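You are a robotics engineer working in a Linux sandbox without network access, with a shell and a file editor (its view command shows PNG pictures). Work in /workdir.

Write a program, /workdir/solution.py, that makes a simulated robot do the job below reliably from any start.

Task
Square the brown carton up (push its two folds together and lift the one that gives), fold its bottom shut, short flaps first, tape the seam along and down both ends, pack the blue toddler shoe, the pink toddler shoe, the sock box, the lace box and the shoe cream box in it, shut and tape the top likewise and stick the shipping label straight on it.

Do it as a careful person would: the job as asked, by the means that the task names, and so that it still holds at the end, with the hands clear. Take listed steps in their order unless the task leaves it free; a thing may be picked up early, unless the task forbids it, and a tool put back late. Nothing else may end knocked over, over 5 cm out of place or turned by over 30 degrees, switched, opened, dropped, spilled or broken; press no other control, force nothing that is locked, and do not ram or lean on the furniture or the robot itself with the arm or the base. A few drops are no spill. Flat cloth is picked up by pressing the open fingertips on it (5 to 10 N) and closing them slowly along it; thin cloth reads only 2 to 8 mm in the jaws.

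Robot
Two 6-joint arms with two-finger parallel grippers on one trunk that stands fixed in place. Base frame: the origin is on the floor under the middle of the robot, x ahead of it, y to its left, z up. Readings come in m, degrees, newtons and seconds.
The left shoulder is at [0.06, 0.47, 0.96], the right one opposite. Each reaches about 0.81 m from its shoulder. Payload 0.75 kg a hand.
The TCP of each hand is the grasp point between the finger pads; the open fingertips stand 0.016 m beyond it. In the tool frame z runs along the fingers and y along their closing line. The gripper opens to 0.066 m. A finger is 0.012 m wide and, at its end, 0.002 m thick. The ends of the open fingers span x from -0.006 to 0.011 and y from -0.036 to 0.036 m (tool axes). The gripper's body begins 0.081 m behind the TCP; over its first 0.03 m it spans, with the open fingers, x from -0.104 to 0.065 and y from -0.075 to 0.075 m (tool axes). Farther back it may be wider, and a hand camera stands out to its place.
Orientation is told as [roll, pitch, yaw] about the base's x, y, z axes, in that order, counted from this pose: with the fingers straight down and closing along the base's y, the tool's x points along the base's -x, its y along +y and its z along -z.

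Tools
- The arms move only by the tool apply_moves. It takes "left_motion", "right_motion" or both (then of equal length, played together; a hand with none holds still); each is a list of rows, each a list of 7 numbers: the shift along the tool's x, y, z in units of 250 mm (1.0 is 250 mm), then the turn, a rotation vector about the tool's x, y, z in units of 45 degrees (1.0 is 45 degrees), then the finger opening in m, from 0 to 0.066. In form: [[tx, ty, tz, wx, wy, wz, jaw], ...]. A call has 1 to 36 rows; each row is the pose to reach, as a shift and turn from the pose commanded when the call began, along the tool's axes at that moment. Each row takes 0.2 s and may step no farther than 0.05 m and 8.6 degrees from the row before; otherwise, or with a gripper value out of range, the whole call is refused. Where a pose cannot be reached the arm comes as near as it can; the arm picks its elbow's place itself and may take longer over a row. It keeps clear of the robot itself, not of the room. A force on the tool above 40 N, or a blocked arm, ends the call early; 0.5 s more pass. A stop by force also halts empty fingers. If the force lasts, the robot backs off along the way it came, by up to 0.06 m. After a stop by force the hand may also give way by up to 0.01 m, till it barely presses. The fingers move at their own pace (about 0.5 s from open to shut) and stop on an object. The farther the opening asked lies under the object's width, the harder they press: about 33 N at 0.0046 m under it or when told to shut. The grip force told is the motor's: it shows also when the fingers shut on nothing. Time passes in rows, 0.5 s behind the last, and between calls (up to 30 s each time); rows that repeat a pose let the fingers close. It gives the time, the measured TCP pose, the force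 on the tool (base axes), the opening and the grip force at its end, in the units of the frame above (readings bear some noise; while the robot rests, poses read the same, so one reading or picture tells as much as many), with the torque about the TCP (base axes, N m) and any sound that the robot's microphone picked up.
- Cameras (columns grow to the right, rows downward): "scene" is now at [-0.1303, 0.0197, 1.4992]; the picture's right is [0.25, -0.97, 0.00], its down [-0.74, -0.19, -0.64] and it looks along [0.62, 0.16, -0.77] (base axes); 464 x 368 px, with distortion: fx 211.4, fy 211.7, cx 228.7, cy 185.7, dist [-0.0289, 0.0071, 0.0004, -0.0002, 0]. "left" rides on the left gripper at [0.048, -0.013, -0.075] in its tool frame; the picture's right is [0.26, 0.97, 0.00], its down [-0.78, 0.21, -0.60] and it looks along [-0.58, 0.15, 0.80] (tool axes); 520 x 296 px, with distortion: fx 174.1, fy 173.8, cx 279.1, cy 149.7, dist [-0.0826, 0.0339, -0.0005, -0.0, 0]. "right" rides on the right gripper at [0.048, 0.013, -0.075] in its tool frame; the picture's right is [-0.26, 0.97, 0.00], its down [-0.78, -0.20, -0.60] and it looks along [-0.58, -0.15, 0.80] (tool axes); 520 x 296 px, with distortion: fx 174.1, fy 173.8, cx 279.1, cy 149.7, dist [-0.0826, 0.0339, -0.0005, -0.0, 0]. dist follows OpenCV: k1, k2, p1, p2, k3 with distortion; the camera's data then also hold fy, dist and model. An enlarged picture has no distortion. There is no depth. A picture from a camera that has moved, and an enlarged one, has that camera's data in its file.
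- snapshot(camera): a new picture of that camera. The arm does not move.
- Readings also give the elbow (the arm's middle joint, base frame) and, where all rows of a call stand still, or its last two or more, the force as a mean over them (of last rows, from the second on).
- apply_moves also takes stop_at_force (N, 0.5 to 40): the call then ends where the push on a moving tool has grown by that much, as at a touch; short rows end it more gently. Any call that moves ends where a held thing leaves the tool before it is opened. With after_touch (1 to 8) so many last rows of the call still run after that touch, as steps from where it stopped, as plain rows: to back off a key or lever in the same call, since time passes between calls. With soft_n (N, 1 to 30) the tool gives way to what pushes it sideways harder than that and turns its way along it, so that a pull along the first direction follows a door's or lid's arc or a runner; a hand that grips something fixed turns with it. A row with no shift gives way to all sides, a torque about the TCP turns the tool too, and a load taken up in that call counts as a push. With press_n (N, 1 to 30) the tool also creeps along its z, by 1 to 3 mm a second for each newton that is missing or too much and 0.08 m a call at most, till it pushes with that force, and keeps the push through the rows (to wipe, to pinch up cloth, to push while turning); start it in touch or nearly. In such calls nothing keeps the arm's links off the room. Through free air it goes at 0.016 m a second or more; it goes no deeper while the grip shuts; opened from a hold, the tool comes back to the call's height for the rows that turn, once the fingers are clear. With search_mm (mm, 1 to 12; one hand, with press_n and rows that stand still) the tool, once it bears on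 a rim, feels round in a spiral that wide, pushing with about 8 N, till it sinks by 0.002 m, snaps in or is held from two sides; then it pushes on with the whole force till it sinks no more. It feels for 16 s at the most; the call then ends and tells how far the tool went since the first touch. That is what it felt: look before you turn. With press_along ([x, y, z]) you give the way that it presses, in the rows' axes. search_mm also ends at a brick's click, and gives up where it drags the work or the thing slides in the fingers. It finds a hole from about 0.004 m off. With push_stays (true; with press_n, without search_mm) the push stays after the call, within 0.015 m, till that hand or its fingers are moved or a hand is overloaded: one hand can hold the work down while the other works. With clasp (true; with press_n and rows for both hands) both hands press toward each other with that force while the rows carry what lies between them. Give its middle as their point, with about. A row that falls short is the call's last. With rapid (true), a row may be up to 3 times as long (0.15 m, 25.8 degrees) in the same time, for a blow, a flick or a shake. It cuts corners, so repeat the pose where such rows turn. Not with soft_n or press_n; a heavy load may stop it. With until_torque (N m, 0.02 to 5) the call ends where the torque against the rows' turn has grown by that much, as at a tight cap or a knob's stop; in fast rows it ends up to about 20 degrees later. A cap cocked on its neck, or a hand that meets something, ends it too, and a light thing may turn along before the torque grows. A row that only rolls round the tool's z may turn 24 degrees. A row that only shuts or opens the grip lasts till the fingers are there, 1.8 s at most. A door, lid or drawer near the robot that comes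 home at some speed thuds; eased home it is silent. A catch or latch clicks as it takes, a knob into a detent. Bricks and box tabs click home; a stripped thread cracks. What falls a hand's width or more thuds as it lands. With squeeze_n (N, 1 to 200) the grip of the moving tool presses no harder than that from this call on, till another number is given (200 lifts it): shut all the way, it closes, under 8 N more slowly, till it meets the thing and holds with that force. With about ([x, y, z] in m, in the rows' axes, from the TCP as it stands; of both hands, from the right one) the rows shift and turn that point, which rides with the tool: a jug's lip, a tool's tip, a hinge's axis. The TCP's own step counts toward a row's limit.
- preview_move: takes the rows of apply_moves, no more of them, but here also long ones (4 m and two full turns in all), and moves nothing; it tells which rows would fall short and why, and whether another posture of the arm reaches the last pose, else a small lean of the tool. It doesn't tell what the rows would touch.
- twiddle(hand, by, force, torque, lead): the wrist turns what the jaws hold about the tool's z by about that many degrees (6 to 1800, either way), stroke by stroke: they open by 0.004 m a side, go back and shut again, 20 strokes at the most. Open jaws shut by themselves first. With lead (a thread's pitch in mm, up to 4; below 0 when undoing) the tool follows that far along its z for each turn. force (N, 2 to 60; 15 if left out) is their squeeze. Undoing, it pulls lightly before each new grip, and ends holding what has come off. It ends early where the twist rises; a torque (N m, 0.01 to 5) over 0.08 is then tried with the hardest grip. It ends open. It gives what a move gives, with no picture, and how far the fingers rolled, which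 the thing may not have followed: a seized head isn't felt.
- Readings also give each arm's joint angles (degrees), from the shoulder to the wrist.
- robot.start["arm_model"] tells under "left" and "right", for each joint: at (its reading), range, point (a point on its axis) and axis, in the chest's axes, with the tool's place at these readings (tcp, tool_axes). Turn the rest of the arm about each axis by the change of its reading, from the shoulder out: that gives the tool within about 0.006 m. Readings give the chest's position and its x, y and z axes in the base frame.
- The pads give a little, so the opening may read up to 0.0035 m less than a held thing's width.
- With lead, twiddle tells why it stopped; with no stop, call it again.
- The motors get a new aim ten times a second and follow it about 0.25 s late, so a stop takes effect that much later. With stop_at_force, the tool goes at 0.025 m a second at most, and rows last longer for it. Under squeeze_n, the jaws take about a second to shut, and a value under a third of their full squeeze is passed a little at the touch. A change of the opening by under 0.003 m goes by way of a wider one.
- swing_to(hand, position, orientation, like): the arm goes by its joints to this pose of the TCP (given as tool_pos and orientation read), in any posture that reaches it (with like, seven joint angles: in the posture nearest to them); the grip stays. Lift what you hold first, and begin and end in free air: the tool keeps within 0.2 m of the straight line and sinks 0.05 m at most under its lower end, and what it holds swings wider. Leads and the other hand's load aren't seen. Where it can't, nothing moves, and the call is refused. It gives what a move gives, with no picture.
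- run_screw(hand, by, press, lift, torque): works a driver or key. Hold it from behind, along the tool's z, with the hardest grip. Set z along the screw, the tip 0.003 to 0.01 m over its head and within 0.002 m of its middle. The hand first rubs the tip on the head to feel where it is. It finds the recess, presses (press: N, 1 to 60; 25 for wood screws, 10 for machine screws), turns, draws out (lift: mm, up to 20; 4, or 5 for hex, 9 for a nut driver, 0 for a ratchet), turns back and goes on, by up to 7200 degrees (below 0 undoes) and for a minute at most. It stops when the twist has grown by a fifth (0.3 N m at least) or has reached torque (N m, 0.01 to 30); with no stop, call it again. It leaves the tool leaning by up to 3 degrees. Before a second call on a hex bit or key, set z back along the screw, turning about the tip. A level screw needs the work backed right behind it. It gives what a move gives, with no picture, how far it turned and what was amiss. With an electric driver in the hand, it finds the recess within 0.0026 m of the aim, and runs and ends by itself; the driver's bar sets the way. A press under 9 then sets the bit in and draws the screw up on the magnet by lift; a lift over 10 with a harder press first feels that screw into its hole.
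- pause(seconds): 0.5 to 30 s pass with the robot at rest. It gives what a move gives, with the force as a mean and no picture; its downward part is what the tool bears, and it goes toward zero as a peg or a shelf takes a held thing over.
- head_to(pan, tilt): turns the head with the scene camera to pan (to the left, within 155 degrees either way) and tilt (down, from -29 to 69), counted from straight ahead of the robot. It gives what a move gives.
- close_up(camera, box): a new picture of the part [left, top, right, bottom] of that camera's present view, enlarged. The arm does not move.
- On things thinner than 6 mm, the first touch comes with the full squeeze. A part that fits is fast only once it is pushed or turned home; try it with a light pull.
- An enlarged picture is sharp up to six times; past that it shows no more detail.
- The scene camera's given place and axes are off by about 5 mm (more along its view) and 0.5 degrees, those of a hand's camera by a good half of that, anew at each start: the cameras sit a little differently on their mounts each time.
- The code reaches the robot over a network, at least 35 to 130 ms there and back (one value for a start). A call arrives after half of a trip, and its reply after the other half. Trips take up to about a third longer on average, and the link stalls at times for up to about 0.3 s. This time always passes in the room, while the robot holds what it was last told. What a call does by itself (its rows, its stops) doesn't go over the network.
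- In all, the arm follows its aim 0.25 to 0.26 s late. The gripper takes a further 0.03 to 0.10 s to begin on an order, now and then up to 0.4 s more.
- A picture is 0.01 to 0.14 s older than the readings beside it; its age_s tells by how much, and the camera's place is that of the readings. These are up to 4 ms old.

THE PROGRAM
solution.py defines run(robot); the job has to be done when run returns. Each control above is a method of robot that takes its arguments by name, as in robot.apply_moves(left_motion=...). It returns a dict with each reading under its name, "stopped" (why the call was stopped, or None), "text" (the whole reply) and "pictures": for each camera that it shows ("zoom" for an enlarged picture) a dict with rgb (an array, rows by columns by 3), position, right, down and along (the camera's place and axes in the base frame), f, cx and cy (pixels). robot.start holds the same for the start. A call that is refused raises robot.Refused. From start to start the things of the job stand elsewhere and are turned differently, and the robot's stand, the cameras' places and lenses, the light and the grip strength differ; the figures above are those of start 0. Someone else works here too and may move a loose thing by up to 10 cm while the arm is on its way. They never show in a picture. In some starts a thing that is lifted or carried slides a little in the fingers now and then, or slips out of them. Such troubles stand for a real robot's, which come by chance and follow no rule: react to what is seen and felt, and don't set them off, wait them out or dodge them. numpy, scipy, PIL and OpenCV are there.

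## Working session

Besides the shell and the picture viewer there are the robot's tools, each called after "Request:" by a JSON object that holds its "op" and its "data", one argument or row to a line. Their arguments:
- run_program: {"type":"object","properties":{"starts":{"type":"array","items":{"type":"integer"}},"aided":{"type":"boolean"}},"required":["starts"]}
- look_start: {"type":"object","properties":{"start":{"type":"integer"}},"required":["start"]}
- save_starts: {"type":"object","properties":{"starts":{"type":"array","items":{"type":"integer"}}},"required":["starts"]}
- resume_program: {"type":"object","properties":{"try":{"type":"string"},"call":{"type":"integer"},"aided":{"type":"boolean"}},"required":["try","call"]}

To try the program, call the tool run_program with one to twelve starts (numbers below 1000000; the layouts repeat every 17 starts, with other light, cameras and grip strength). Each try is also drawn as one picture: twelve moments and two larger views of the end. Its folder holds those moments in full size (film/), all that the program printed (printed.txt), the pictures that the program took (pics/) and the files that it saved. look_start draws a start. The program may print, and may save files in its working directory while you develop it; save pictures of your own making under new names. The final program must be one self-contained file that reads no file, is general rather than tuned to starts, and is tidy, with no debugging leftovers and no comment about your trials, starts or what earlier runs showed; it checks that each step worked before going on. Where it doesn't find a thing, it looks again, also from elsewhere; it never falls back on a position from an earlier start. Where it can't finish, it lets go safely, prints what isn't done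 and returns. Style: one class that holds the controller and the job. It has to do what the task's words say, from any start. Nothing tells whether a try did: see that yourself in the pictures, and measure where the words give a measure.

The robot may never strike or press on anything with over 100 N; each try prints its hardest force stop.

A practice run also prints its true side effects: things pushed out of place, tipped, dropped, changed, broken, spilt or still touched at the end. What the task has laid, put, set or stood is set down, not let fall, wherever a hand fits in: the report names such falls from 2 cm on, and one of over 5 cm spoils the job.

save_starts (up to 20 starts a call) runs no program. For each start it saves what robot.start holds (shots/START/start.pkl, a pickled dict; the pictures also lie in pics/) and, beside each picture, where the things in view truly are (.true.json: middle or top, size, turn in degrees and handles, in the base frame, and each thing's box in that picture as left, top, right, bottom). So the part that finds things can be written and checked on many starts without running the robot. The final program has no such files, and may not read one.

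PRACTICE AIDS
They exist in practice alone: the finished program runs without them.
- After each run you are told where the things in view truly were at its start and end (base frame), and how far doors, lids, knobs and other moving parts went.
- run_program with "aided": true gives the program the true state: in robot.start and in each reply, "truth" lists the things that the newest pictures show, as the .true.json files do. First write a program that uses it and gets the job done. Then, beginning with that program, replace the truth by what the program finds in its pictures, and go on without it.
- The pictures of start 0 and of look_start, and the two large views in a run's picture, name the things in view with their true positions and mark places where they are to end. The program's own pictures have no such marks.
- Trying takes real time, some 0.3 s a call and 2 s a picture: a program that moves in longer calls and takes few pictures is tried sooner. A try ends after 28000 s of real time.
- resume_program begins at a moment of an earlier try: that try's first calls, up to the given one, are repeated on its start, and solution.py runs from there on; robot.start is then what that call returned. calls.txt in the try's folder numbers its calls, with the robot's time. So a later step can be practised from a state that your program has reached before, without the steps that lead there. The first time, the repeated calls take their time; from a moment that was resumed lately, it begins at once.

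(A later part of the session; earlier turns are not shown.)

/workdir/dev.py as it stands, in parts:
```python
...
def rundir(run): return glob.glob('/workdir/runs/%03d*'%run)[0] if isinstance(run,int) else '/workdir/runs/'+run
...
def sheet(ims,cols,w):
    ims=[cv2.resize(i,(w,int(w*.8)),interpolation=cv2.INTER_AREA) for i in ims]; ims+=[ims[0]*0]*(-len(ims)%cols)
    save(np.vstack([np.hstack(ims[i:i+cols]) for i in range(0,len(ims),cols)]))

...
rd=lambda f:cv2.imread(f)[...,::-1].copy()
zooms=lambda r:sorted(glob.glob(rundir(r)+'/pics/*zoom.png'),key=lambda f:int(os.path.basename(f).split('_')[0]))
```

```bash
cd /workdir && cat dev.py | cut -c1-260; cat sol_all.py; cat sj; cat lg; cat st.py; cat zs.py; ls runs | tail -15
```

```text
import sys,os,time,pickle,glob,json
import numpy as np, cv2, warnings; warnings.simplefilter("ignore")
from base import *
from lib import proj,ray,onz,loadpic
np.set_printoptions(precision=3,suppress=True,linewidth=160)
class DevMix:
    n=0; truth={}; seen={}
    def __init__(s,robot):
        s.extra=('scene' not in robot.start.get('pictures',{}))+('left_tool_pos' not in robot.start)
        if 'scene' not in robot.start.get('pictures',{}): robot.start.setdefault('pictures',{}).update(robot.snapshot(camera='scene')['pictures'])
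        if 'left_tool_pos' not in robot.start: robot.start.update({k:v for k,v in robot.pause(seconds=0.5).items() if k!='pictures'})
        super().__init__(robot)
    def call(s,name,**k):
        s.dump(); r=super().call(name,**k); s.n+=1
        if r.get('truth'): s.truth={t['name']:t for t in r['truth']}; s.seen={**s.seen,**s.truth}
        if r.get('stopped'): print('STOP',s.n,r['stopped'][:90])
        for k,v in r.items():
            if 'hear' in k and set(str(v))<=set('rip, '): print('r'*str(v).count('rip'),end=' ')
            elif 'reach' in k or 'sound' in k or 'hear' in k: print('!!',s.n,k[:10],str(v)[:110])
        return r
    def force(s,h): return np.array(s.reading[h+'_wrist_force'])
    def dump(s):
        if getattr(s.robot,'dry',0)!=1:
            with open('state2.pkl','ab') as f: pickle.dump((s.n,{k:v for k,v in s.__dict__.items() if k not in('robot','reading','sc','scene','extra')},{k:v for k,v in s.reading.items() if k not in('pictures','text')}),f)
    def look(s,point,width,*a):
        v=super().look(point,width,*a)
        if getattr(s.robot,'dry',0)!=1:
            with open('views.pkl','ab') as f: pickle.dump(dict(n=s.n,who=sys._getframe(1).f_code.co_name,view=tuple(v),truth=s.truth,q={h:s.joints(h) for h in HANDS},held=tuple(s.held or ()),box=tuple(s.box or ()),point=point),f)
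        return v
    def restore(s,run,call):
        s.__dict__.update(state_at(run,call)[1]); s.n=call+s.extra; s.aim={h:Pose(*a) for h,a in s.aim.items()}
    def rep(s,tag='',hs=HANDS):
        o=f"[{s.n}] {tag}"
        for h in hs:
            p,R=s.measured(h)
            o+=f" {h[0]}{p} e{np.round((p-s.aim[h][0])*1e3).astype(int)} F{np.round(s.force(h)).astype(int)} w{s.width(h)}"
        print(' '.join(o.split()))
    def tru(s,tag='',names=('brown carton','brown carton inside')):
        T=s.truth; o=[]
        for n,t in sorted(T.items()):
            if 'now' in t and abs(t['now'])>0.6: o.append(''.join(w[0] for w in n.split()[2:])+f"={t['now']:.0f}")
        for n in names:
            if n in T: o.append(f"{n.split()[-1]}{T[n].get('centre',T[n].get('top'))} y{T[n]['yaw']:.0f} t{T[n].get('tilt','')}")
        print(f'[{s.n}]',tag,' '.join(o))
    def snap(s,cam='scene'): return s.call('snapshot',camera=cam)['pictures'][cam]
    def at(s,P,size,cam='scene'):
        P=np.asarray(P,float)
        if cam=='scene':
            if not hasattr(s,'sc'): s.sc=s.snap()
            pic=s.sc; W,H=464,368
        else:
            p,R=s.measured(cam); g=SIDE[cam]
            pic=dict(position=p+R@vec(0.048,-0.013*g,-0.075),right=R@vec(0.26*g,0.97,0),down=R@vec(-0.78,0.21*g,-0.6),along=R@vec(-0.58,0.15*g,0.8),f=174.1,cx=279.1,cy=149.7); W,H=520,296
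        u,v=proj(pic,P); w=min(size/2/np.linalg.norm(P-pic['position'])*pic['f'],W/2-1); h=w*H/W
        u=np.clip(u,w,W-w); v=np.clip(v,h,H-h)
        return s.call('close_up',camera=cam,box=[int(b) for b in (u-w,v-h,u+w,v+h)])['pictures']['zoom']
class Dev(DevMix,Packer): pass
def states(run):
    o=[]
    with open(glob.glob(rundir(run)+'/state*.pkl')[0],'rb') as f:
        try:
            while True: o.append(pickle.load(f))
        except EOFError: return o
class Dry:
    dry=1
    class Refused(Exception): pass
    def __init__(s,start=14,reading=None):
        s.start=pickle.load(open(f'/workdir/shots/{start}/start.pkl','rb')); s.start.update(reading or {}); s.start={k:v for k,v in s.start.items() if k!='heard' and 'reach' not in k}; s.start['stopped']=None; s.r=dict(s.start)
    ymax=0
    def put(s,h,p,R,q):
        if h=='left': s.ymax=max(s.ymax,0.5+0.3*np.sin(np.radians(-q[1]))*np.sin(np.radians(q[0])),(p+HAND@R.T)[:,1].max(),forward(h,q)[2][4][0][1]+0.04)
        s.r=dict(s.r); s.r[h+'_tool_pos']=list(p); s.r[h+'_orientation']=Rot.from_matrix(R@DOWN).as_euler('xyz',degrees=True); s.r[h+'_joint angles']=np.insert(q,2,0)
    def swing_to(s,hand,position,orientation,like):
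        p,R=vec(*position),Rot.from_euler('xyz',orientation,degrees=True).as_matrix()@DOWN; s.put(hand,p,R,nearest(hand,p,R,np.delete(like,2))); return s.r
    def apply_moves(s,**k):
        for h in HANDS:
            if h+'_motion' in k:
                p0=np.array(s.r[h+'_tool_pos']); R0=Rot.from_euler('xyz',s.r[h+'_orientation'],degrees=True).as_matrix()@DOWN; q=np.delete(s.r[h+'_joint angles'],2)
                for w in np.array(k[h+'_motion']):
                    p=p0+R0@w[:3]*0.25; R=R0@Rot.from_rotvec(w[3:6]*45,degrees=True).as_matrix(); q=nearest(h,p,R,q)
                s.put(h,p,R,q); s.r[h+'_gripper_width']=w[6]
                if os.environ.get('Q'): print('  q',h[0],q.astype(int))
        return s.r
    def pause(s,**k): return s.r
    def head_to(s,**k): return dict(s.r,pictures=s.start['pictures'])
    def snapshot(s,camera): return {'pictures':s.start['pictures']}
    def close_up(s,camera,box): return {'pictures':{'zoom':s.start['pictures'][camera]}}
def true_carton(T):
    """middle, axes (length toward the left wall, front->back, bottom->top), rack angle"""
    g=lambda n:T.get('brown carton '+n)
    W={w:g(w+' wall') for w in ('left','right','back') if g(w+' wall')}
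    phi=[180-t['now'] if w=='back' else t['now'] for w,t in W.items()]
    phi=phi[0] if phi else 90.
    c,s=cs(phi); d=vec(-c,s,0); n=vec(s,c,0)
    A=[];B=[]
    loc={'left':0.125*X,'right':-0.125*X,'back':0.085*d,'front':-0.085*d}; out={'left':n,'right':-n,'back':Y,'front':-Y}
    for w,t in W.items(): A.append(loc[w]+0.00175*out[w]);B.append(t['centre'])
    for w in loc:
        for e,sg in (('bottom',-1),('top',1)):
            t=g(f'{w} {e} flap')
            if t:
                a=loc[w]+0.00175*out[w]+sg*Z*(0.052 if w in('left','right') else 0.0555); ax=np.cross(sg*Z,-out[w])
                for k in (-0.08,0.08): A.append(a+k*ax); B.append(vec(*t['pivot'])+k*vec(*t['axis']))
    A=np.array(A);B=np.array(B)
    R=Rot.align_vectors(B-B.mean(0),A-A.mean(0))[0].as_matrix(); p=B.mean(0)-R@A.mean(0)
    return p,R,phi,np.abs(A@R.T+p-B).max()
def _tc(s,tag=''):
    try:
        p,R,phi,e=true_carton(s.truth)
        s.tru(f"{tag} c{p} yaw{np.degrees(np.arctan2(-R[0,0],R[1,0])):.0f} ax{np.round(R[:,2],2)}",()); return p,R
    except Exception as e: print('no truth'); return vec(0.36,0.1,0.88),np.column_stack([Y,X,-Z])
DevMix.tc=_tc
def both(L): return {h:[o[h] for o in L] for h in L[0]}
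def state_at(run,call):
    if os.path.exists(rundir(run)+'/state2.pkl'): return [s for s in states(run) if s[0]==call][-1]
    L=[l.split() for l in open(rundir(run)+'/calls.txt')]
    later=sum(int(l[0])>call and l[3] not in('snapshot','close_up') for l in L)-(L[-1][3]=='head_to')
    return states(run)[-1-later+('092' in rundir(run))]
def rundir(run): return glob.glob('/workdir/runs/%03d*'%run)[0] if isinstance(run,int) else '/workdir/runs/'+run
def dry(run,call): return Dry(int(rundir(run).split('start')[1])%17,state_at(run,call)[2])
def _see(b,t,p=1,C=vec(0.38,0.08,0.92),size=0.6):
    if p: b.at(C,size)
    b.rep(); c,R=b.tc(t); return c,turn(Z,np.degrees(np.arctan2(-R[0,0],R[1,0])))
DevMix.see=_see
def true_gun(T):
    t=T['red tape gun']; c=vec(*t['centre']); d=vec(*t['handles'][0])-c; best=[]
    def res(x):
        R=Rot.from_rotvec(x).as_matrix()
        return np.r_[(R@vec(-0.0933,-0.017,0)-d)*1000,np.degrees(np.arccos(np.clip(R[2,2],-1,1)))-t['tilt'],(np.abs(R[2])@t['size']-np.ptp(t['foot_top_z']))*500]
    return c,res
def _tg(b,tag='',guess=None):
    if 'red tape gun' not in b.truth or isinstance(b.robot,Dry): return
    c,res=true_gun(b.truth); p,T=b.measured('left')
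    r=least_squares(res,Rot.from_matrix(T@b.held[1]).as_rotvec()); R=Rot.from_rotvec(r.x).as_matrix(); P=c+R@vec(0.141,-0.05,0)
    print(' '.join(f"[{b.n}] {tag} roller{P} u{R[:,0].round(2)} w{R[:,2].round(2)} inhand{(T.T@(P-p)*1000).round()} {Rot.from_matrix(DOWN.T@T.T@R).as_rotvec(degrees=True).round()} fit{r.cost:.0f}".split()))
    return T.T@(P-p),T.T@R
DevMix.tg=_tg
def _gunkit(b,c,A):
    top=c+0.0573*Z
    def gun(y,z,lean=0,F=(0,0),x=0):
        T=A@turn(X,-lean)@np.column_stack([-Z,-Y,-X])@b.held[1].T
        return Pose(top+A@vec(x,y,z)-T@b.held[0],T,0,3.5*Z+A@vec(0,*F),np.cross(T@b.held[0],A@vec(0,*F)+1.5*Z))
    def see(t,y=-0.12,z=-0.01,p=1,size=0.22):
        if p: b.at(top+A@vec(0,y,z),size)
        if isinstance(b.robot,Dry) or 'red tape gun' not in b.truth: return b.held
        cc,R,phi,_=true_carton(b.truth); g,res=true_gun(b.truth); p,T=b.measured('left'); B=turn(Z,np.degrees(np.arctan2(-R[0,0],R[1,0])))
        W=Rot.from_rotvec(least_squares(res,Rot.from_matrix(T@b.held[1]).as_rotvec()).x).as_matrix(); P=g+W@vec(0.141,-0.05,0); u=B.T@W[:,0]
        fl=[t['now'] for n,t in b.truth.items() if 'flap' in n and ('front' in n or 'back' in n) and t['now']>20]
        print(' '.join(f"[{b.n}] {t} roller{(B.T@(P-cc-0.0573*Z)*1000).round()} lean{np.degrees(np.arctan2(-u[1],-u[2])):.0f} side{np.degrees(np.arcsin(u[0])):.0f} inhand{(T.T@(P-p)*1000).round()} e{(A.T@(p-b.aim['left'].p)*1000).round()} F{(A.T@b.force('left'
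        return T.T@(P-p),T.T@W
    return gun,see
DevMix.gunkit=_gunkit
def _cal14(b):
    b.offset={'left':vec(-1.6,-0.4,0.3,3.5,3.2,0),'right':vec(0.5,0,-0.1,0.5,0.8,0)}
    for h in HANDS:
        q=nearest(h,*b.aim[h][:2],b.joints(h)); p,R,_=forward(h,q+b.offset[h]); b.aim[h]=b.aim[h]._replace(p=p,axes=R)
DevMix.cal14=_cal14
M14=vec(5,5.5,-5.2,-0.4,-0.6,-0.5)
def loadview(f,mount=np.zeros(6)):
    d=json.load(open(f[:-4]+'.json')); ax=Rot.from_matrix(np.column_stack([d[k] for k in ('right','down','along')])).as_matrix()
    return remounted(View(cv2.imread(f)[...,::-1].copy(),vec(*d['position']),ax,d['f'],vec(d['cx'],d['cy'])),mount)
def ortho(v,c,R,w,h,k=2000):
    g=np.stack(np.meshgrid(np.arange(-w/2,w/2,1/k),np.arange(h/2,-h/2,-1/k)),-1)
    return cv2.remap(v.rgb,project(v,c+g@R[:,:2].T).astype('f'),None,1)
def grid(im,k=2000,d=0.02):
    h,w=im.shape[:2]; im=im.copy()
    for i in range(-20,21):
        col=(0,255,0) if i==0 else (0,160,255); x=int(w/2+i*d*k); y=int(h/2+i*d*k)
        if 0<=x<w: im[::4,x]=col
        if 0<=y<h: im[y,::4]=col
    return im
def save(im): cv2.imwrite('/workdir/pics/a.png',np.ascontiguousarray(im[...,::-1]))

def fmt(x): return ' '.join(str(x).replace('. ',' ').replace('.]',']').split()).replace('[ ','[')
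class TruthMix:
    def tbox(b):
        if any('flap' in n for n in b.truth): b.lastc=true_carton(b.truth)
        c,R,phi,_=b.lastc; y=R[:,0]*np.sign(R[1,0]+R[0,0]); return Place(c+0.0573*Z,turn(Z,np.degrees(np.arctan2(-y[0],y[1])))),R,phi
    def tgun(b):
        g,res=true_gun(b.truth); p,T=b.measured('left')
        W=Rot.from_rotvec(least_squares(res,Rot.from_matrix(T@b.held[1]).as_rotvec()).x).as_matrix(); return g+W@GUN_ROLLER,W
    def note(b,tag,box=None):
        if isinstance(b.robot,Dry): print(' ',tag,b.joints('left').astype(int),b.joints('right').astype(int)); return
        b.at(vec(0.38,0.1,0.88),0.6); o=f'[{b.n}] {tag}'
        try:
            B,R,phi=b.tbox(); t=f" box{(B.p*1000).round()} {heading(B):.0f} tilt{np.degrees(np.arccos(abs(R[2,2]))):.0f} rack{phi:.0f} "
            e='top' if R[2,2]>0 else 'bottom'; t+=' '.join(f"{w[0]}{b.truth[n]['now']:.0f}" for w in ('left','right','front','back') if (n:=f'brown carton {w} {e} flap') in b.truth)
            o+=t*(t!=getattr(b,'lastt','')); b.lastt=t
        except Exception: B=Place(0*X,np.eye(3))
        for h in HANDS[:1 if box else 2]: o+=f" {h[0].upper()} e{(B.axes.T@(b.measured(h)[0]-b.aim[h].p)*1000).round()} F{(B.axes.T@b.force(h)).round()} w{b.width(h)*1000:.0f}"
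        if box and 'red tape gun' in b.truth:
            P,W=b.tgun(); u=B.axes.T@W[:,0]; p,T=b.measured('left')
            o+=f" roller{(B.axes.T@(P-B.p)*1000).round()} lean{np.degrees(np.arctan2(-u[1],-u[2])):.0f} side{np.degrees(np.arcsin(u[0])):.0f} inhand{(T.T@(P-p)*1000).round()} M{(B.axes.T@b.reading['left_wrist_torque'])[0]:.2f} w{b.width('left')*1000:.1f}"
        print(fmt(o))
class Stub:
    def find_gun(b):
        if isinstance(b.robot,Dry): return Place(vec(0.479,0.416,0.769),turn(Z,10))
        b.snap(); t=b.seen.get('red tape gun',dict(centre=(0.479,0.416,0.769),yaw=10)); return Place(vec(*t['centre']),turn(Z,t['yaw']))
    def find_roller(b):
        if isinstance(b.robot,Dry): return b.held
        b.snap(); P,W=b.tgun(); p,T=b.measured('left'); return Place(T.T@(P-p),T.T@W)
    def find_label(b):
        if isinstance(b.robot,Dry): return Place(vec(0.685,0.235,0.815),np.eye(3))
        b.snap(); t=b.seen['shipping label']; return Place(vec(*t['centre']),turn(Z,t['yaw']+90))
    def show(b,label):
        if isinstance(b.robot,Dry): return b.note('label')
        b.at(b.aim['left'].p+0.04*b.aim['left'].axes[:,2],0.3); t=b.truth.get('shipping label',{})
        print(fmt(f"[{b.n}] tip{b.measured('left')[0]+0.016*b.measured('left')[1][:,2]} F{b.force('left').round()} w{b.width('left')} {t.get('centre')} y{t.get('yaw')} t{t.get('tilt')} {t.get('foot_top_z')}"))
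    def find_box(b,guess):
        if isinstance(b.robot,Dry): return guess
        b.at(guess.p,0.6); return b.tbox()[0]
class Aided(Stub,TruthMix,DevMix,Packer): pass

def guarded(f):
    def g(robot):
        try: f(robot)
        except Exception as e:
            import traceback; print('ERR',repr(e)[:300],[f'{x.name}:{x.lineno}' for x in traceback.extract_tb(e.__traceback__)][1:])
    return g

def views(run):
    o=[]
    with open(rundir(run)+'/views.pkl','rb') as f:
        try:
            while True: o.append(pickle.load(f)); o[-1]['view']=View(*o[-1]['view'])
        except EOFError: return o
PAL=dict(other=(0,255,255),bench=(150,150,150),white=(255,255,255),dark=(0,0,0),violet=(90,0,160),blue=(80,160,255),pink=(255,150,200),brown=(150,110,50),tape=(255,170,0),red=(255,0,0),orange=(255,90,0),yellow=(255,255,0),green=(0,200,0),hidden=(0,70,70),grey=
def paint(v): return np.array([PAL[k] for k in KINDS],np.uint8)[v.kinds]
def overlay(v,parts,P,im=None):
    im=(v.rgb if im is None else im).copy()
    for p in parts: cv2.polylines(im,[cv2.convexHull((16*project(v,P.p+p.corners@P.axes.T)).astype(np.int32))],True,(0,255,0),1,cv2.LINE_AA,4)
    return im
def sheet(ims,cols,w):
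    ims=[cv2.resize(i,(w,int(w*.8)),interpolation=cv2.INTER_AREA) for i in ims]; ims+=[ims[0]*0]*(-len(ims)%cols)
    save(np.vstack([np.hstack(ims[i:i+cols]) for i in range(0,len(ims),cols)]))

TN={'blue shoe':'blue toddler shoe','pink shoe':'pink toddler shoe','label':'shipping label','tape gun':'red tape gun','flat carton':'brown carton inside'}
def tplace(T,name):
    t=T.get(TN.get(name,name))
    if not t: return None
    A=turn(Z,t['yaw']+90*(name.endswith('box') or name in('label','flat carton')))
    c=vec(*t['top'])+A@vec(0.05,0.126,0) if 'carton' in name else vec(*t['centre'])
    return Place(vec(*c[:2],THINGS[name].height),A)
def ps(P): return fmt(f"{(P.p[:2]*1000).round()} {heading(P):.0f}")
class Log(TruthMix,DevMix,Packer):
    """real perception; prints how it compares with the truth (aided runs)"""
    def note(b,tag,*a):
        if tag not in b.quiet: super().note(tag,*a)
    quiet=('shorts','astride','pinch','stood','out','right','left')
    def note_push(b,push):
        if not push: return
        b.snap()
        if 'red tape gun' not in b.truth: return print(push,end='; ')
        B=b.tbox()[0]; P,W=b.tgun(); W=B.axes.T@W; u=W[:,0]; p,T=b.measured('left')
        print(fmt(f"{push}{(B.axes.T@(P-B.p)*1000).round()}t{np.degrees(np.arcsin(W[1,2])):.0f} h{(T.T@(P-p)*1000).round()[:2]}M{-B.axes[:,0]@b.reading['left_wrist_torque']:.2f};"),end=' ')
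    def note_glance(b,name,view,place):
        l=b.places[name]; print(' glance',fmt(((place.p-l.p)[:2]*1000).round()),round(angle_between(place.axes,l.axes)),fmt(np.round(likeness(view,THINGS[name].parts,place),2)))
    def find(b,name):
        P=super().find(name); T=tplace(b.truth,name)
        if T and (np.linalg.norm(P.p-T.p)>0.012 or abs((heading(P)-heading(T)+90)%180-90)>6): print(f'[{b.n}] OFF',name,ps(P),'true',ps(T))
        return P
    def pick(b,name):
        print(f'[{b.n}] pick',name,ps(b.places[name]),fmt('%.0f %s'%b.best_hold(name,b.places[name]))); return super().pick(name)
    def free_place(b,*a): P=super().free_place(*a); print(' to',ps(P)); return P
    def find_tube(b): P,r=super().find_tube(); print(' tube',ps(P),round(r)); return P,r
    def note_goods(b):
        b.at(b.box.p,0.4); B=b.tbox()[0]
        print(fmt(' goods '+' '.join(f"{n[:4]}{(B.axes.T@(vec(*t['centre'])-B.p)*1000).round()} t{t.get('tilt',0)}" for n in GOODS if n not in b.places and (t:=b.truth.get(TN.get(n,n))))))
    def note_label(b,view,want,seen):
        t=b.truth.get('shipping label'); B=b.tbox()[0] if t else None
        print(fmt(f" label off{(want.axes.T@(seen.p-want.p)*1000).round()} {heading(seen)-heading(want):.0f} {np.round(likeness(view,LABEL,seen),2)}"+(f" true{(B.axes.T@(vec(*t['centre'])-B.p)*1000).round()} {(t['yaw']-heading(B)+45)%90-45:.0f} t{t.get('tilt')
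    def attempt(b,words,method,*a):
        def m(*a):
            try: method(*a)
            except Exception as e:
                import traceback; print(f'[{b.n}] FAIL',[f'{x.name}:{x.lineno}' for x in traceback.extract_tb(e.__traceback__)][1:-1]); b.note('fail'); raise
        return super().attempt(words,m,*a)
    def find_box(b,*f):
        P=super().find_box(*f); o=''
        if any('flap' in n for n in b.truth): o=ps(b.tbox()[0])
        if o: T=b.tbox()[0]; print(fmt(f" berr{(T.axes.T@(P.p-T.p)*1000)[:2].round()}{heading(P)-heading(T):+.0f}"+(f' {b.flaps.round()}' if len(f)>1 else '')),end=' ')
        return P
    def find_roller(b):
        super().find_roller(); o=''
        if 'red tape gun' in b.truth: P,W=b.tgun(); p,T=b.measured('left'); o=f"{(T.T@(P-p)*1000).round()} {angle_between(W,T@b.held.axes):.0f}"
        print(fmt(f' held {(b.held.p*1000).round()} true {o}'))
class DryJob(Log):
    def calibrate(b): b.park(*HANDS)
    def look(b,*a): return None
    def approach(b,h,name,go): go(b.places[name]); return b.places[name]
    def width(b,h): return 0.022
    def tip_of(b,h): return b.aim[h].p+0.016*b.aim[h].axes[:,2]
    def note(b,*a):
        if os.environ.get('Q'): super().note(*a)
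    def find(b,name):
        if name not in b.places: b.places[name]=tplace(b.T,name)
        return b.places[name]
    def find_tube(b): b.k=getattr(b,'k',-1)+1; return b.places['flat carton'],(-88,-6)[min(b.k,1)]
    def find_box(b,*f): b.flaps=np.zeros(4); return b.box
    def find_roller(b): b.held=Place(vec(.141,.032,.131),turn(Y,-5)@GUN_SLANT.T)
    def note_goods(b): pass
    def note_label(b,*a): pass
    def note_push(b,*a): pass
    def roll(b,*a,**k): super().roll(*a,**k); b.heard+='snap'; return 'rip'
    def free_place(b,*a):
        b.look=lambda *a:b.room; P=super().free_place(*a); del b.look; return P
def job(robot,first=0,last=99,AT=None,extra=None,retry=False,before=None):
    import contextlib,traceback
    b=Log(robot); err=None
    if AT: b.restore(*AT)
    if before: before(b)
    for h in HANDS: robot.start['pictures'].setdefault(h,dict(rgb=np.zeros((296,520,3))))
    with open('log.txt','w',buffering=1) as o, contextlib.redirect_stdout(o):
        try:
            for i,(w,f,*a) in list(enumerate(b.steps()))[first:last+1]:
                print(f'== {i} @{b.n}')
                if not retry: f(*a)
                elif not b.attempt(w,f,*a): raise RuntimeError(f'step {i}')
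            if extra: extra(b)
        except Exception as e: err=f"ERR {repr(e)[:200]} {[f'{x.name}:{x.lineno}' for x in traceback.extract_tb(e.__traceback__)][1:]}"; print(err)
    b.dump(); print((err or 'END')[:60],b.n)
rd=lambda f:cv2.imread(f)[...,::-1].copy()
zooms=lambda r:sorted(glob.glob(rundir(r)+'/pics/*zoom.png'),key=lambda f:int(os.path.basename(f).split('_')[0]))
import sys
sys.path.insert(0,'/workdir')
from dev import *
def run(robot): job(robot,retry=True)
#!/bin/bash
# sj first last [run call]
AT=None; [ -n "$3" ] && AT="('$3',$4)"
printf "import sys\nsys.path.insert(0,'/workdir')\nfrom dev import *\ndef run(robot): job(robot,$1,$2,$AT)\n" > /workdir/solution.py; date +%T
#!/bin/bash
# lg RUN[_startS] [lines]
for d in /workdir/runs/$( [[ $1 == *_* ]] && echo $1 || printf '%03d*' $1); do echo $(basename $d); sed '/roller/s/ box\[.* L e/ e/' $d/log.txt | cut -c1-450 | tail -${2:-60}; done
from dev import *
# st.py RUN a b : readings per call in the box frame
r=sys.argv[1]; r=int(r) if r.isdigit() else r
for n,d,rd_ in states(r):
    if int(sys.argv[2])<=n<=int(sys.argv[3]):
        b=Log.__new__(Log); b.__dict__.update(d); b.reading=rd_; B=b.box or Place(0*X,np.eye(3))
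        o=f"{n} {rd_['time_s']:.0f}"
        for h in HANDS: o+=f" {h[0]}{(B.axes.T@(b.measured(h)[0]-B.p)*1000).round()} e{(B.axes.T@(b.measured(h)[0]-b.aim[h].p)*1000).round()} F{(B.axes.T@b.force(h)).round()} w{b.width(h)*1000:.1f}"
        if b.held: p,T=b.measured('left'); o+=f" R{(B.axes.T@(p+T@b.held.p-B.p)*1000).round()} M{B.axes[:,0]@rd_['left_wrist_torque']:.2f}"
        if o[o.index(' l'):]!=globals().get('last'): print(fmt(o),rd_.get('heard',''))
        last=o[o.index(' l'):]
from dev import *
# zs.py RUN[_startS] cols width a:b | i,j,k  (indices into the zoom pictures)
r=sys.argv[1]; fs=sorted(glob.glob(rundir(int(r) if r.isdigit() else r)+'/pics/*zoom.png'),key=lambda f:int(os.path.basename(f).split('_')[0]))
a=sys.argv[4]; fs=eval(f'fs[{a}]') if ':' in a else [fs[int(i)] for i in a.split(',')]
fs+=[sorted(glob.glob(os.path.dirname(fs[0])+'/../film/*'))[int(i)] for i in sys.argv[5:]]
sheet([cv2.imread(f)[...,::-1] for f in fs],int(sys.argv[2]),int(sys.argv[3]))
112_start8
113_start8
114_start8
115_start102
115_start103
115_start104
115_start106
115_start107
115_start109
115_start111
115_start112
115_start114
115_start115
115_start116
115_start118
```

```bash
cd /workdir && for s in 102 106 107 111 112; do echo "#### $s"; grep -n "" runs/115_start$s/log.txt | sed -n '/== 2/,$p' | head -14 | cut -c1-220; done
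```

```text
#### 102
20:== 2 @327
21: tube [376 532] 8 -84
22:[334] OFF blue shoe [580 -173] 109 true [562 -169] 93
23:[350] floor [0 0.012] seen [0 0 0] box[410 320 804] 9 tilt90 rack2 l0 r-0 f0 b0 L e[1 -0 3] F[-2 -0 13] w44 R e[6 2 14] F[0 -2 9] w44
24:[352] folds L e[1 0 0] F[2 1 -0] w44 R e[1 -1 3] F[5 4 -1] w44
25:[354] folds box[410 320 804] 9 tilt90 rack2 l0 r-0 f0 L e[2 -3 0] F[2 4 1] w44 R e[-6 12 11] F[4 0 0] w44
26:[356] folds box[405 307 804] 8 tilt90 rack2 l0 r-0 f0 b0 L e[-1 -10 -1] F[3 -1 -1] w44 R e[-11 18 8] F[5 5 -3] w44
27:[358] folds box[415 253 804] 11 tilt90 rack2 l0 r-0 f0 b0 L e[-5 -10 -1] F[2 2 -3] w44 R e[-16 17 1] F[5 5 -2] w44
28:[360] folds box[469 6 804] 15 tilt90 rack2 l0 f0 L e[-5 -12 1] F[-2 4 2] w44 R e[-5 14 3] F[5 2 -2] w44
29:!! 361 heard thud
30:[362] folds box[469 4 804] 15 tilt90 rack2 l0 r-0 f0 b0 L e[-7 -8 1] F[-2 1 1] w44 R e[-5 10 4] F[-4 -3 -0] w44
31:[364] folds L e[-7 -6 -1] F[2 -2 -3] w44 R e[-5 11 5] F[-5 -3 -0] w44
32:[366] folds L e[-9 -6 -2] F[2 0 -3] w44 R e[-6 14 9] F[-5 -5 0] w44
33:[369] folds L e[3 -0 2] F[-2 2 2] w44 R e[3 2 2] F[4 3 0] w44
#### 106
10:== 2 @247
11: tube [422 384] -23 -85
12:[270] floor [0.002 0.003] seen [0 -0.001 0 ] box[336 190 804] -23 tilt90 rack2 l0 L e[0 0 4] F[-6 -1 12] w44 R e[-1 2 5] F[-0 -13 12] w43
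13:[272] folds L e[-0 -0 -1] F[3 2 -2] w44 R e[1 1 1] F[-0 -3 2] w44
14:[274] folds box[335 187 804] -23 tilt90 rack2 l0 L e[0 -6 -1] F[4 3 1] w44 R e[1 5 3] F[-1 -5 1] w44
15:[276] folds box[327 183 804] -18 tilt90 rack2 l0 f0 b0 L e[0 -6 -1] F[4 7 -2] w44 R e[-1 4 3] F[-2 -9 2] w44
16:[278] folds box[309 145 804] -19 tilt90 rack2 l0 f0 b0 L e[0 -13 -1] F[3 1 -3] w44 R e[-4 5 0] F[-1 1 -2] w44
17:[280] folds box[272 24 804] -27 tilt90 rack2 l0 f0 b0 L e[2 -11 1] F[-4 2 2] w44 R e[-9 5 1] F[-3 -3 0] w44
18:[282] folds box[272 22 804] -28 tilt90 rack2 l0 f0 b0 L e[-2 -10 -1] F[-2 -1 2] w44 R e[-7 0 -1] F[-1 -5 0] w44
19:[284] folds L e[-2 -10 -0] F[2 1 -2] w44 R e[-9 2 1] F[-1 -6 -0] w44
20:[286] folds L e[-3 -11 -2] F[2 0 -3] w44 R e[-12 2 2] F[-1 -7 -1] w44
21:[289] folds L e[-1 0 -0] F[-3 -0 2] w44 R e[5 -1 -4] F[2 5 -1] w44
22:[291] folds L e[1 0 -1] F[-1 -1 -3] w44 R e[7 -4 -3] F[0 0 -3] w44
23: tube [376 210] -27 -87
#### 107
13:== 2 @270
14: tube [369 268] -8 -88
15:[293] floor [0.002 0.003] seen [-0.001 0 0 ] box[336 58 804] -10 tilt90 rack2 l0 f0 b0 L e[-0 -1 4] F[-4 3 14] w45 R e[2 2 6] F[-8 -21 30] w46
16:[295] folds L e[1 -1 2] F[-3 2 2] w44 R e[2 1 -0] F[-1 -1 1] w44
17:[297] folds L e[2 -3 1] F[-2 5 1] w44 R e[1 3 1] F[-0 -6 3] w44
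18:[299] folds box[337 59 804] -10 tilt90 rack2 l0 f0 b0 L e[2 -2 1] F[-2 9 0] w44 R e[2 5 1] F[-0 -10 2] w44
19:[301] folds box[328 20 804] -8 tilt90 rack2 l-1 f1 b-0 L e[-4 -17 1] F[-3 0 2] w44 R e[-8 10 2] F[-0 -0 -3] w44
20:[303] folds box[322 -48 804] -13 tilt90 rack2 l-1 f1 b-0 L e[-3 -14 4] F[-3 2 1] w44 R e[-8 11 1] F[-4 -2 0] w44
21:[305] folds box[321 -49 804] -13 tilt90 rack2 l0 f0 b0 L e[-3 -12 2] F[1 -0 2] w44 R e[-11 7 -2] F[-3 -4 -0] w44
22:[307] folds L e[-5 -12 0] F[2 -1 -4] w44 R e[-11 8 1] F[-3 -5 -0] w44
23:[309] folds L e[-6 -12 1] F[2 0 -3] w44 R e[-17 10 2] F[-3 -5 -0] w44
24:[312] folds L e[1 -2 2] F[-2 1 2] w44 R e[-2 1 -2] F[4 5 0] w44
25:[314] folds L e[1 -2 3] F[0 -0 -3] w44 R e[-1 1 1] F[1 0 -2] w44
26: tube [368 158] -12 -88
#### 111
6:== 2 @205
7: tube [345 303] 1 -89
8:[228] floor [0 0.003] seen [-0.001 0.001 0 ] box[347 89 804] 0 tilt90 rack2 l0 r-0 b0 L e[-2 -0 2] F[-3 5 16] w44 R e[0 3 5] F[-8 -7 12] w45
9:[230] folds L e[2 -1 1] F[-4 2 1] w44 R e[3 0 2] F[-2 -3 1] w44
10:[232] folds box[347 90 804] 1 tilt90 rack2 l0 r-0 b0 L e[0 -4 0] F[-3 3 2] w44 R e[1 4 2] F[-3 -4 1] w44
11:[234] folds box[346 90 804] 1 tilt90 rack2 l0 r-0 L e[1 -5 -0] F[4 3 -1] w44 R e[0 5 2] F[4 -2 -3] w44
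12:[236] folds box[341 56 804] 0 tilt90 rack2 l0 r0 L e[-4 -11 2] F[-4 3 6] w44 R e[-9 12 2] F[-1 0 -2] w44
13:[238] folds box[366 -51 804] -1 tilt90 rack2 l0 L e[-5 -12 3] F[-4 3 4] w44 R e[-6 11 2] F[3 2 -1] w44
14:[240] folds box[366 -52 804] -1 tilt90 rack2 l0 f0 b0 L e[-6 -10 1] F[1 -0 2] w44 R e[-8 7 1] F[-4 -4 0] w44
15:[242] folds L e[-6 -9 -1] F[4 -2 -2] w44 R e[-9 8 1] F[-4 -5 0] w44
16:[244] folds L e[-9 -9 -2] F[0 -1 -3] w44 R e[-11 11 4] F[-2 -4 -0] w44
17:[247] folds L e[1 -1 0] F[-3 1 2] w44 R e[2 1 1] F[4 5 -1] w44
18:[249] folds box[367 -52 804] -1 tilt90 rack2 l0 f0 L e[0 -0 -0] F[1 -1 -3] w44 R e[0 -0 2] F[0 0 -2] w44
19: tube [368 162] -1 -87
#### 112
6:== 2 @201
7: tube [406 388] -4 -85
8:[224] floor [0.001 0.004] seen [0.001 -0.001 0 ] box[392 176 804] -3 tilt90 rack2 l0 r-0 b0 L e[-0 -0 3] F[-3 1 10] w44 R e[3 3 6] F[-7 -13 14] w45
9:[226] folds box[392 180 804] -3 tilt90 rack2 l0 r-0 f0 L e[0 -1 -1] F[-4 1 1] w44 R e[4 1 1] F[-2 -5 2] w44
10:[228] folds L e[-0 -1 -1] F[-4 5 2] w44 R e[2 2 -0] F[-2 -7 2] w44
11:[230] folds box[349 179 804] 1 tilt90 rack2 l0 f0 b0 L e[2 -2 -0] F[4 8 -1] w44 R e[6 1 -2] F[5 -5 -2] w44
12:[232] folds box[354 171 861] -0 tilt90 rack44 l0 r-0 f0 L e[-1 1 -1] F[-3 9 1] w44 R e[-3 8 2] F[0 -6 1] w44
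13:[234] folds box[395 37 860] -1 tilt90 rack44 l0 r-0 L e[-0 0 -0] F[-3 9 -0] w44 R e[0 7 2] F[3 -3 1] w44
14:[236] folds box[390 101 890] -1 tilt90 rack99 l0 r-0 L e[-5 -8 -1] F[-1 1 1] w44 R e[-5 8 1] F[-3 -5 1] w44
15:[238] folds box[389 118 917] -0 tilt88 rack127 l0 r-0 L e[-5 -7 -3] F[3 0 -6] w44 R e[-8 10 1] F[-4 -6 -0] w44
16:[240] folds box[400 122 930] 2 tilt89 rack135 l0 r-0 L e[-0 4 -9] F[4 11 -10] w44 R e[7 -2 4] F[-5 -17 4] w44
17:[243] folds box[399 104 891] -0 tilt90 rack97 l0 r-0 b0 L e[2 -2 0] F[-3 1 1] w44 R e[1 5 -1] F[4 5 -0] w44
18:[245] folds box[399 94 886] 1 tilt90 rack89 l0 b0 L e[-1 -2 2] F[-1 -1 -4] w44 R e[2 2 2] F[0 -0 -2] w44
19: tube [399 221] 0 -1
```

```bash
cd /workdir && export OMP_NUM_THREADS=1; for s in 103 104 109 114 115 116 118; do echo "#### $s"; sed -n '/== 2/,$p' runs/115_start$s/log.txt | head -8 | grep -E "floor|folds" | cut -c1-200; done; ls runs/115_start107/pics | sed -n '60,90p' | tr '\n' ' '; sed -n '290,303p' runs/115_start107/calls.txt | cut -c1-200
```

```text
#### 103
[283] floor [0.002 0.004] seen [-0.001 0 0 ] box[403 106 804] 2 tilt90 rack2 l0 r-0 f0 L e[-0 -1 4] F[-3 2 14] w44 R e[1 4 6] F[-8 -8 12] w45
[285] folds L e[3 0 1] F[-4 1 0] w44 R e[4 0 2] F[-4 -3 2] w44
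[287] folds box[403 106 804] 3 tilt90 rack2 l0 r-0 f0 L e[1 -5 0] F[-2 3 2] w44 R e[-2 7 2] F[-3 -3 1] w44
[289] folds box[351 106 805] 3 tilt90 rack2 l0 L e[1 -4 1] F[4 3 -2] w44 R e[-5 9 -1] F[4 0 -4] w44
[291] folds box[363 100 859] 3 tilt90 rack42 l-0 L e[1 -2 -0] F[-3 8 -0] w44 R e[-2 7 -1] F[-1 -4 -2] w44
[293] folds box[407 -11 857] 4 tilt90 rack42 l0 r-0 f0 b0 L e[1 -1 0] F[-2 7 0] w44 R e[-1 6 -2] F[4 -1 -1] w44
#### 104
[256] floor [0.002 0.003] seen [0 -0 0] box[363 140 804] 5 tilt90 rack2 l0 f0 b0 L e[-1 3 4] F[-13 10 31] w42 R e[3 -0 6] F[-8 -8 11] w45
[258] folds L e[4 -2 1] F[-3 2 2] w44 R e[3 -0 2] F[-3 -3 2] w44
[260] folds L e[6 -3 1] F[-0 5 1] w44 R e[1 4 2] F[-2 -5 2] w44
[262] folds box[338 139 804] 2 tilt90 rack2 l0 f0 L e[3 -3 0] F[4 4 -4] w44 R e[1 5 1] F[4 -2 -2] w44
[264] folds box[342 136 858] 1 tilt90 rack42 l0 r-0 f0 L e[2 -2 -1] F[-3 8 0] w44 R e[-3 4 1] F[-2 -6 -1] w44
[266] folds box[381 36 858] -0 tilt90 rack42 l0 r-0 L e[1 -2 -0] F[-3 8 0] w44 R e[-3 4 -0] F[4 -1 1] w44
#### 109
[286] floor [0.003 0.009] seen [-0.001 -0 0 ] box[373 163 804] 11 tilt90 rack2 l0 b0 L e[-0 3 5] F[-10 8 33] w42 R e[-0 3 11] F[-13 -9 15] w42
[288] folds box[373 163 804] 11 tilt90 rack2 l0 r-0 f0 L e[2 0 1] F[-2 2 1] w44 R e[2 -1 2] F[-6 -3 2] w44
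[290] folds box[373 164 804] 11 tilt90 rack2 l0 f0 L e[2 -2 1] F[-2 5 3] w44 R e[-2 5 2] F[-2 -6 1] w44
[292] folds box[336 162 804] -1 tilt90 rack2 l0 r-0 f0 b0 L e[3 -1 1] F[-3 6 2] w44 R e[-2 5 -0] F[4 -3 -3] w44
[294] folds box[343 153 857] -1 tilt90 rack41 l0 r-0 f0 L e[1 1 0] F[-4 10 4] w44 R e[-7 5 -2] F[-1 -7 0] w44
[296] folds box[385 29 859] -1 tilt90 rack42 l0 r-0 f0 L e[-1 -2 1] F[-3 7 0] w44 R e[-7 4 1] F[4 -2 -1] w44
#### 114
[297] floor [0.003 0.007] seen [0.001 -0 0 ] box[516 135 804] -6 tilt90 rack2 l0 f0 b0 L e[0 1 5] F[-5 1 10] w43 R e[0 2 9] F[-11 -9 13] w42
[299] folds L e[1 -0 -0] F[-5 1 1] w44 R e[2 -2 1] F[-6 -5 2] w43
[301] folds box[515 134 804] -6 tilt90 rack2 l0 f0 b0 L e[1 -4 -0] F[-4 5 2] w44 R e[-2 3 2] F[-3 -6 2] w43
[303] folds box[371 133 806] -4 tilt90 rack2 l0 r-0 f-0 b0 L e[-0 -4 -1] F[4 5 -3] w44 R e[-6 6 -1] F[4 -0 -3] w44
[305] folds box[383 132 858] -3 tilt90 rack2 l1 r-0 f-0 b0 L e[-2 11 -1] F[-8 18 10] w44 R e[2 -7 -5] F[-2 -14 0] w44
[307] folds box[430 31 860] -3 tilt90 rack2 l0 b0 L e[2 11 -1] F[-7 16 10] w44 R e[4 -5 -1] F[5 -6 2] w44
#### 115
[285] floor [0.002 0.006] seen [-0.002 -0 0 ] box[420 40 804] 23 tilt90 rack2 l0 f0 b0 L e[0 -1 4] F[-2 6 20] w44 R e[4 -2 8] F[-13 -4 12] w45
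[287] folds L e[2 -3 1] F[-1 3 2] w44 R e[0 -1 -1] F[-2 -0 1] w44
[289] folds box[419 41 804] 23 tilt90 rack2 l0 f0 b0 L e[2 -4 1] F[-1 7 2] w44 R e[1 3 -1] F[3 -6 2] w44
[291] folds box[346 32 804] 3 tilt90 rack2 l0 f0 b0 L e[1 -3 1] F[-2 7 1] w44 R e[2 4 -0] F[4 -5 -2] w44
[293] folds box[351 38 859] 1 tilt90 rack43 l0 r-0 b0 L e[1 -1 0] F[-2 8 -0] w44 R e[-1 7 2] F[-1 -6 -2] w44
[295] folds box[386 -31 859] -1 tilt90 rack43 l0 f0 b0 L e[-0 -1 1] F[-4 9 -0] w44 R e[-1 5 1] F[-4 -4 2] w44
#### 116
[227] floor [0.003 0.005] seen [-0 -0 0] box[455 45 804] 0 tilt90 rack2 l0 r-0 L e[-1 -1 5] F[-6 4 15] w44 R e[4 1 7] F[-7 -8 14] w45
[229] folds box[455 45 804] 0 tilt90 rack2 l0 r-0 b0 L e[2 1 1] F[-4 2 2] w44 R e[3 0 -0] F[-4 -2 2] w44
[231] folds box[455 47 804] -0 tilt90 rack2 l0 r-0 L e[0 -3 1] F[-3 5 2] w44 R e[-1 6 0] F[-1 -5 1] w44
[233] folds box[346 48 804] -1 tilt90 rack2 l0 f0 b0 L e[2 -4 -0] F[4 2 -3] w44 R e[-4 7 -0] F[3 -2 -3] w44
[235] folds box[352 50 858] -2 tilt90 rack42 l0 r-0 f0 L e[-1 -1 -1] F[-3 8 0] w44 R e[-5 7 0] F[-1 -4 -2] w44
[237] folds box[395 -37 858] -2 tilt90 rack42 l0 r-0 f0 L e[-1 -2 -0] F[-4 7 -0] w44 R e[-3 6 0] F[-4 -5 -0] w44
#### 118
[266] floor [0.002 0.006] seen [-0.001 -0.005 0 ] box[396 187 804] -27 tilt90 rack2 l0 b0 L e[-2 0 4] F[-4 -1 10] w43 R e[-2 -0 9] F[-2 -23 26] w44
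[268] folds L e[-2 3 -1] F[5 3 -2] w44 R e[0 0 0] F[-1 -5 1] w44
[270] folds box[395 188 804] -23 tilt90 rack2 l0 r-0 f0 b0 L e[-2 -6 -1] F[0 5 -1] w44 R e[1 2 1] F[-0 -6 1] w44
[272] folds box[378 179 805] -1 tilt90 rack2 l0 r-0 f0 b0 L e[-3 -2 0] F[4 5 -3] w44 R e[-3 6 3] F[-4 -7 2] w44
[274] folds box[391 166 857] -0 tilt90 rack41 l0 L e[-3 -2 0] F[-3 7 2] w44 R e[-4 2 -3] F[0 -3 -3] w44
[276] folds box[436 35 859] 0 tilt90 rack42 l2 r-0 f0 b0 L e[-5 -3 1] F[-4 6 0] w44 R e[-4 3 -1] F[4 0 -1] w44
110_zoom.png 113_zoom.json 113_zoom.png 117_zoom.json 117_zoom.png 120_zoom.json 120_zoom.png 124_zoom.json 124_zoom.png 127_zoom.json 127_zoom.png 131_zoom.json 131_zoom.png 136_zoom.json 136_zoom.png 139_zoom.json 139_zoom.png 143_zoom.json 143_zoom.png 146_zoom.json 146_zoom.png 150_zoom.json 150_zoom.png 153_zoom.json 153_zoom.png 156_zoom.json 156_zoom.png 160_zoom.json 160_zoom.png 163_zoom.json 163_zoom.png 290 520.8 s close_up
291 523.6 s apply_moves
292 523.7 s snapshot
293 523.8 s close_up
294 525.9 s apply_moves
295 526.0 s close_up
296 527.1 s apply_moves
297 527.2 s close_up
298 529.1 s apply_moves
299 529.2 s close_up
300 535.4 s apply_moves
301 535.5 s close_up
302 538.4 s apply_moves
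303 538.5 s close_up
```

```bash
cd /workdir && export OMP_NUM_THREADS=1; cat > zc.py <<'E'
from dev import *
# zc.py cols width RUN:call,call ... : zoom pictures by call number
ims=[]
for a in sys.argv[3:]:
    r,cl=a.split(':'); r=r if '_' in r else f'{r[:3]}_start{r[3:]}'
    for c in cl.split(','):
        f=[f for f in zooms(r) if int(os.path.basename(f).split('_')[0])>=int(c)][0]; im=rd(f); cv2.putText(im,r[-3:]+':'+os.path.basename(f)[:-9],(5,25),0,0.9,(255,0,0),2); ims.append(im)
sheet(ims,int(sys.argv[1]),int(sys.argv[2]))
E
python zc.py 3 520 115107:297,299,301 115111:234,236 115106:276
```

```text
(no output)
```

View /workdir/pics/a.png

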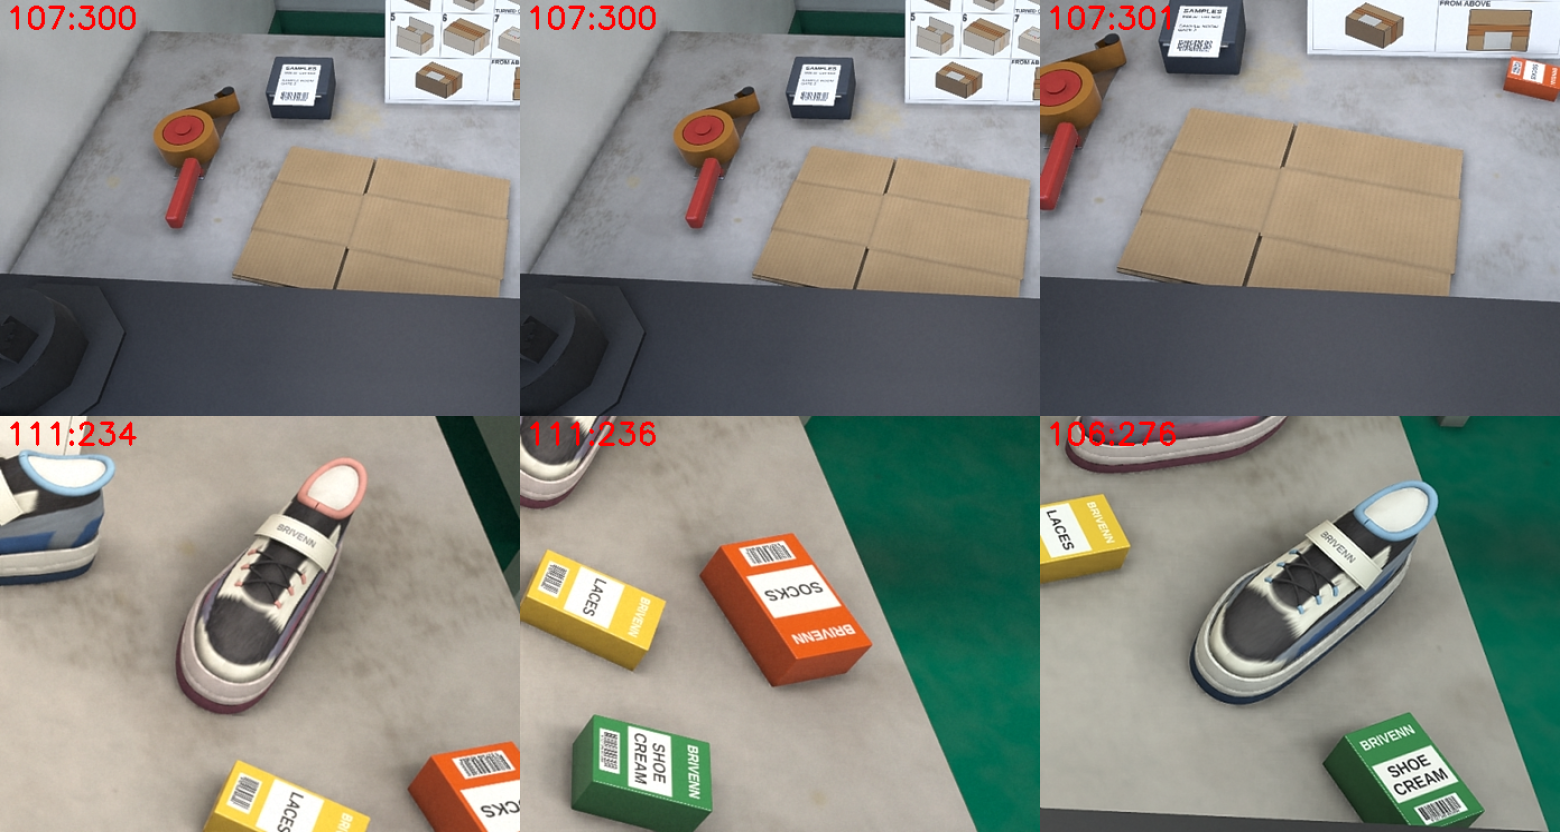

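```bash
cd /workdir && export OMP_NUM_THREADS=1; cat > zc.py <<'E'
from dev import *
# zc.py cols width RUNstart:call,call ... : zoom pictures by call number
ims=[]
for a in sys.argv[3:]:
    r,cl=a.split(':'); r=r if '_' in r else f'{r[:3]}_start{r[3:]}'
    ns=[int(l.split()[0]) for l in open(rundir(r)+'/calls.txt') if 'close_up' in l]; fs=zooms(r); ns=ns[len(ns)-len(fs):]
    for c in cl.split(','):
        n,f=[(n,f) for n,f in zip(ns,fs) if n>=int(c)][0]; im=rd(f); cv2.putText(im,f'{r[9:]}:{n}',(5,25),0,0.9,(255,0,0),2); ims.append(im)
sheet(ims,int(sys.argv[1]),int(sys.argv[2]))
E
python zc.py 3 520 115107:297,299,301 115111:234,236 115106:276
```

```text
(no output)
```

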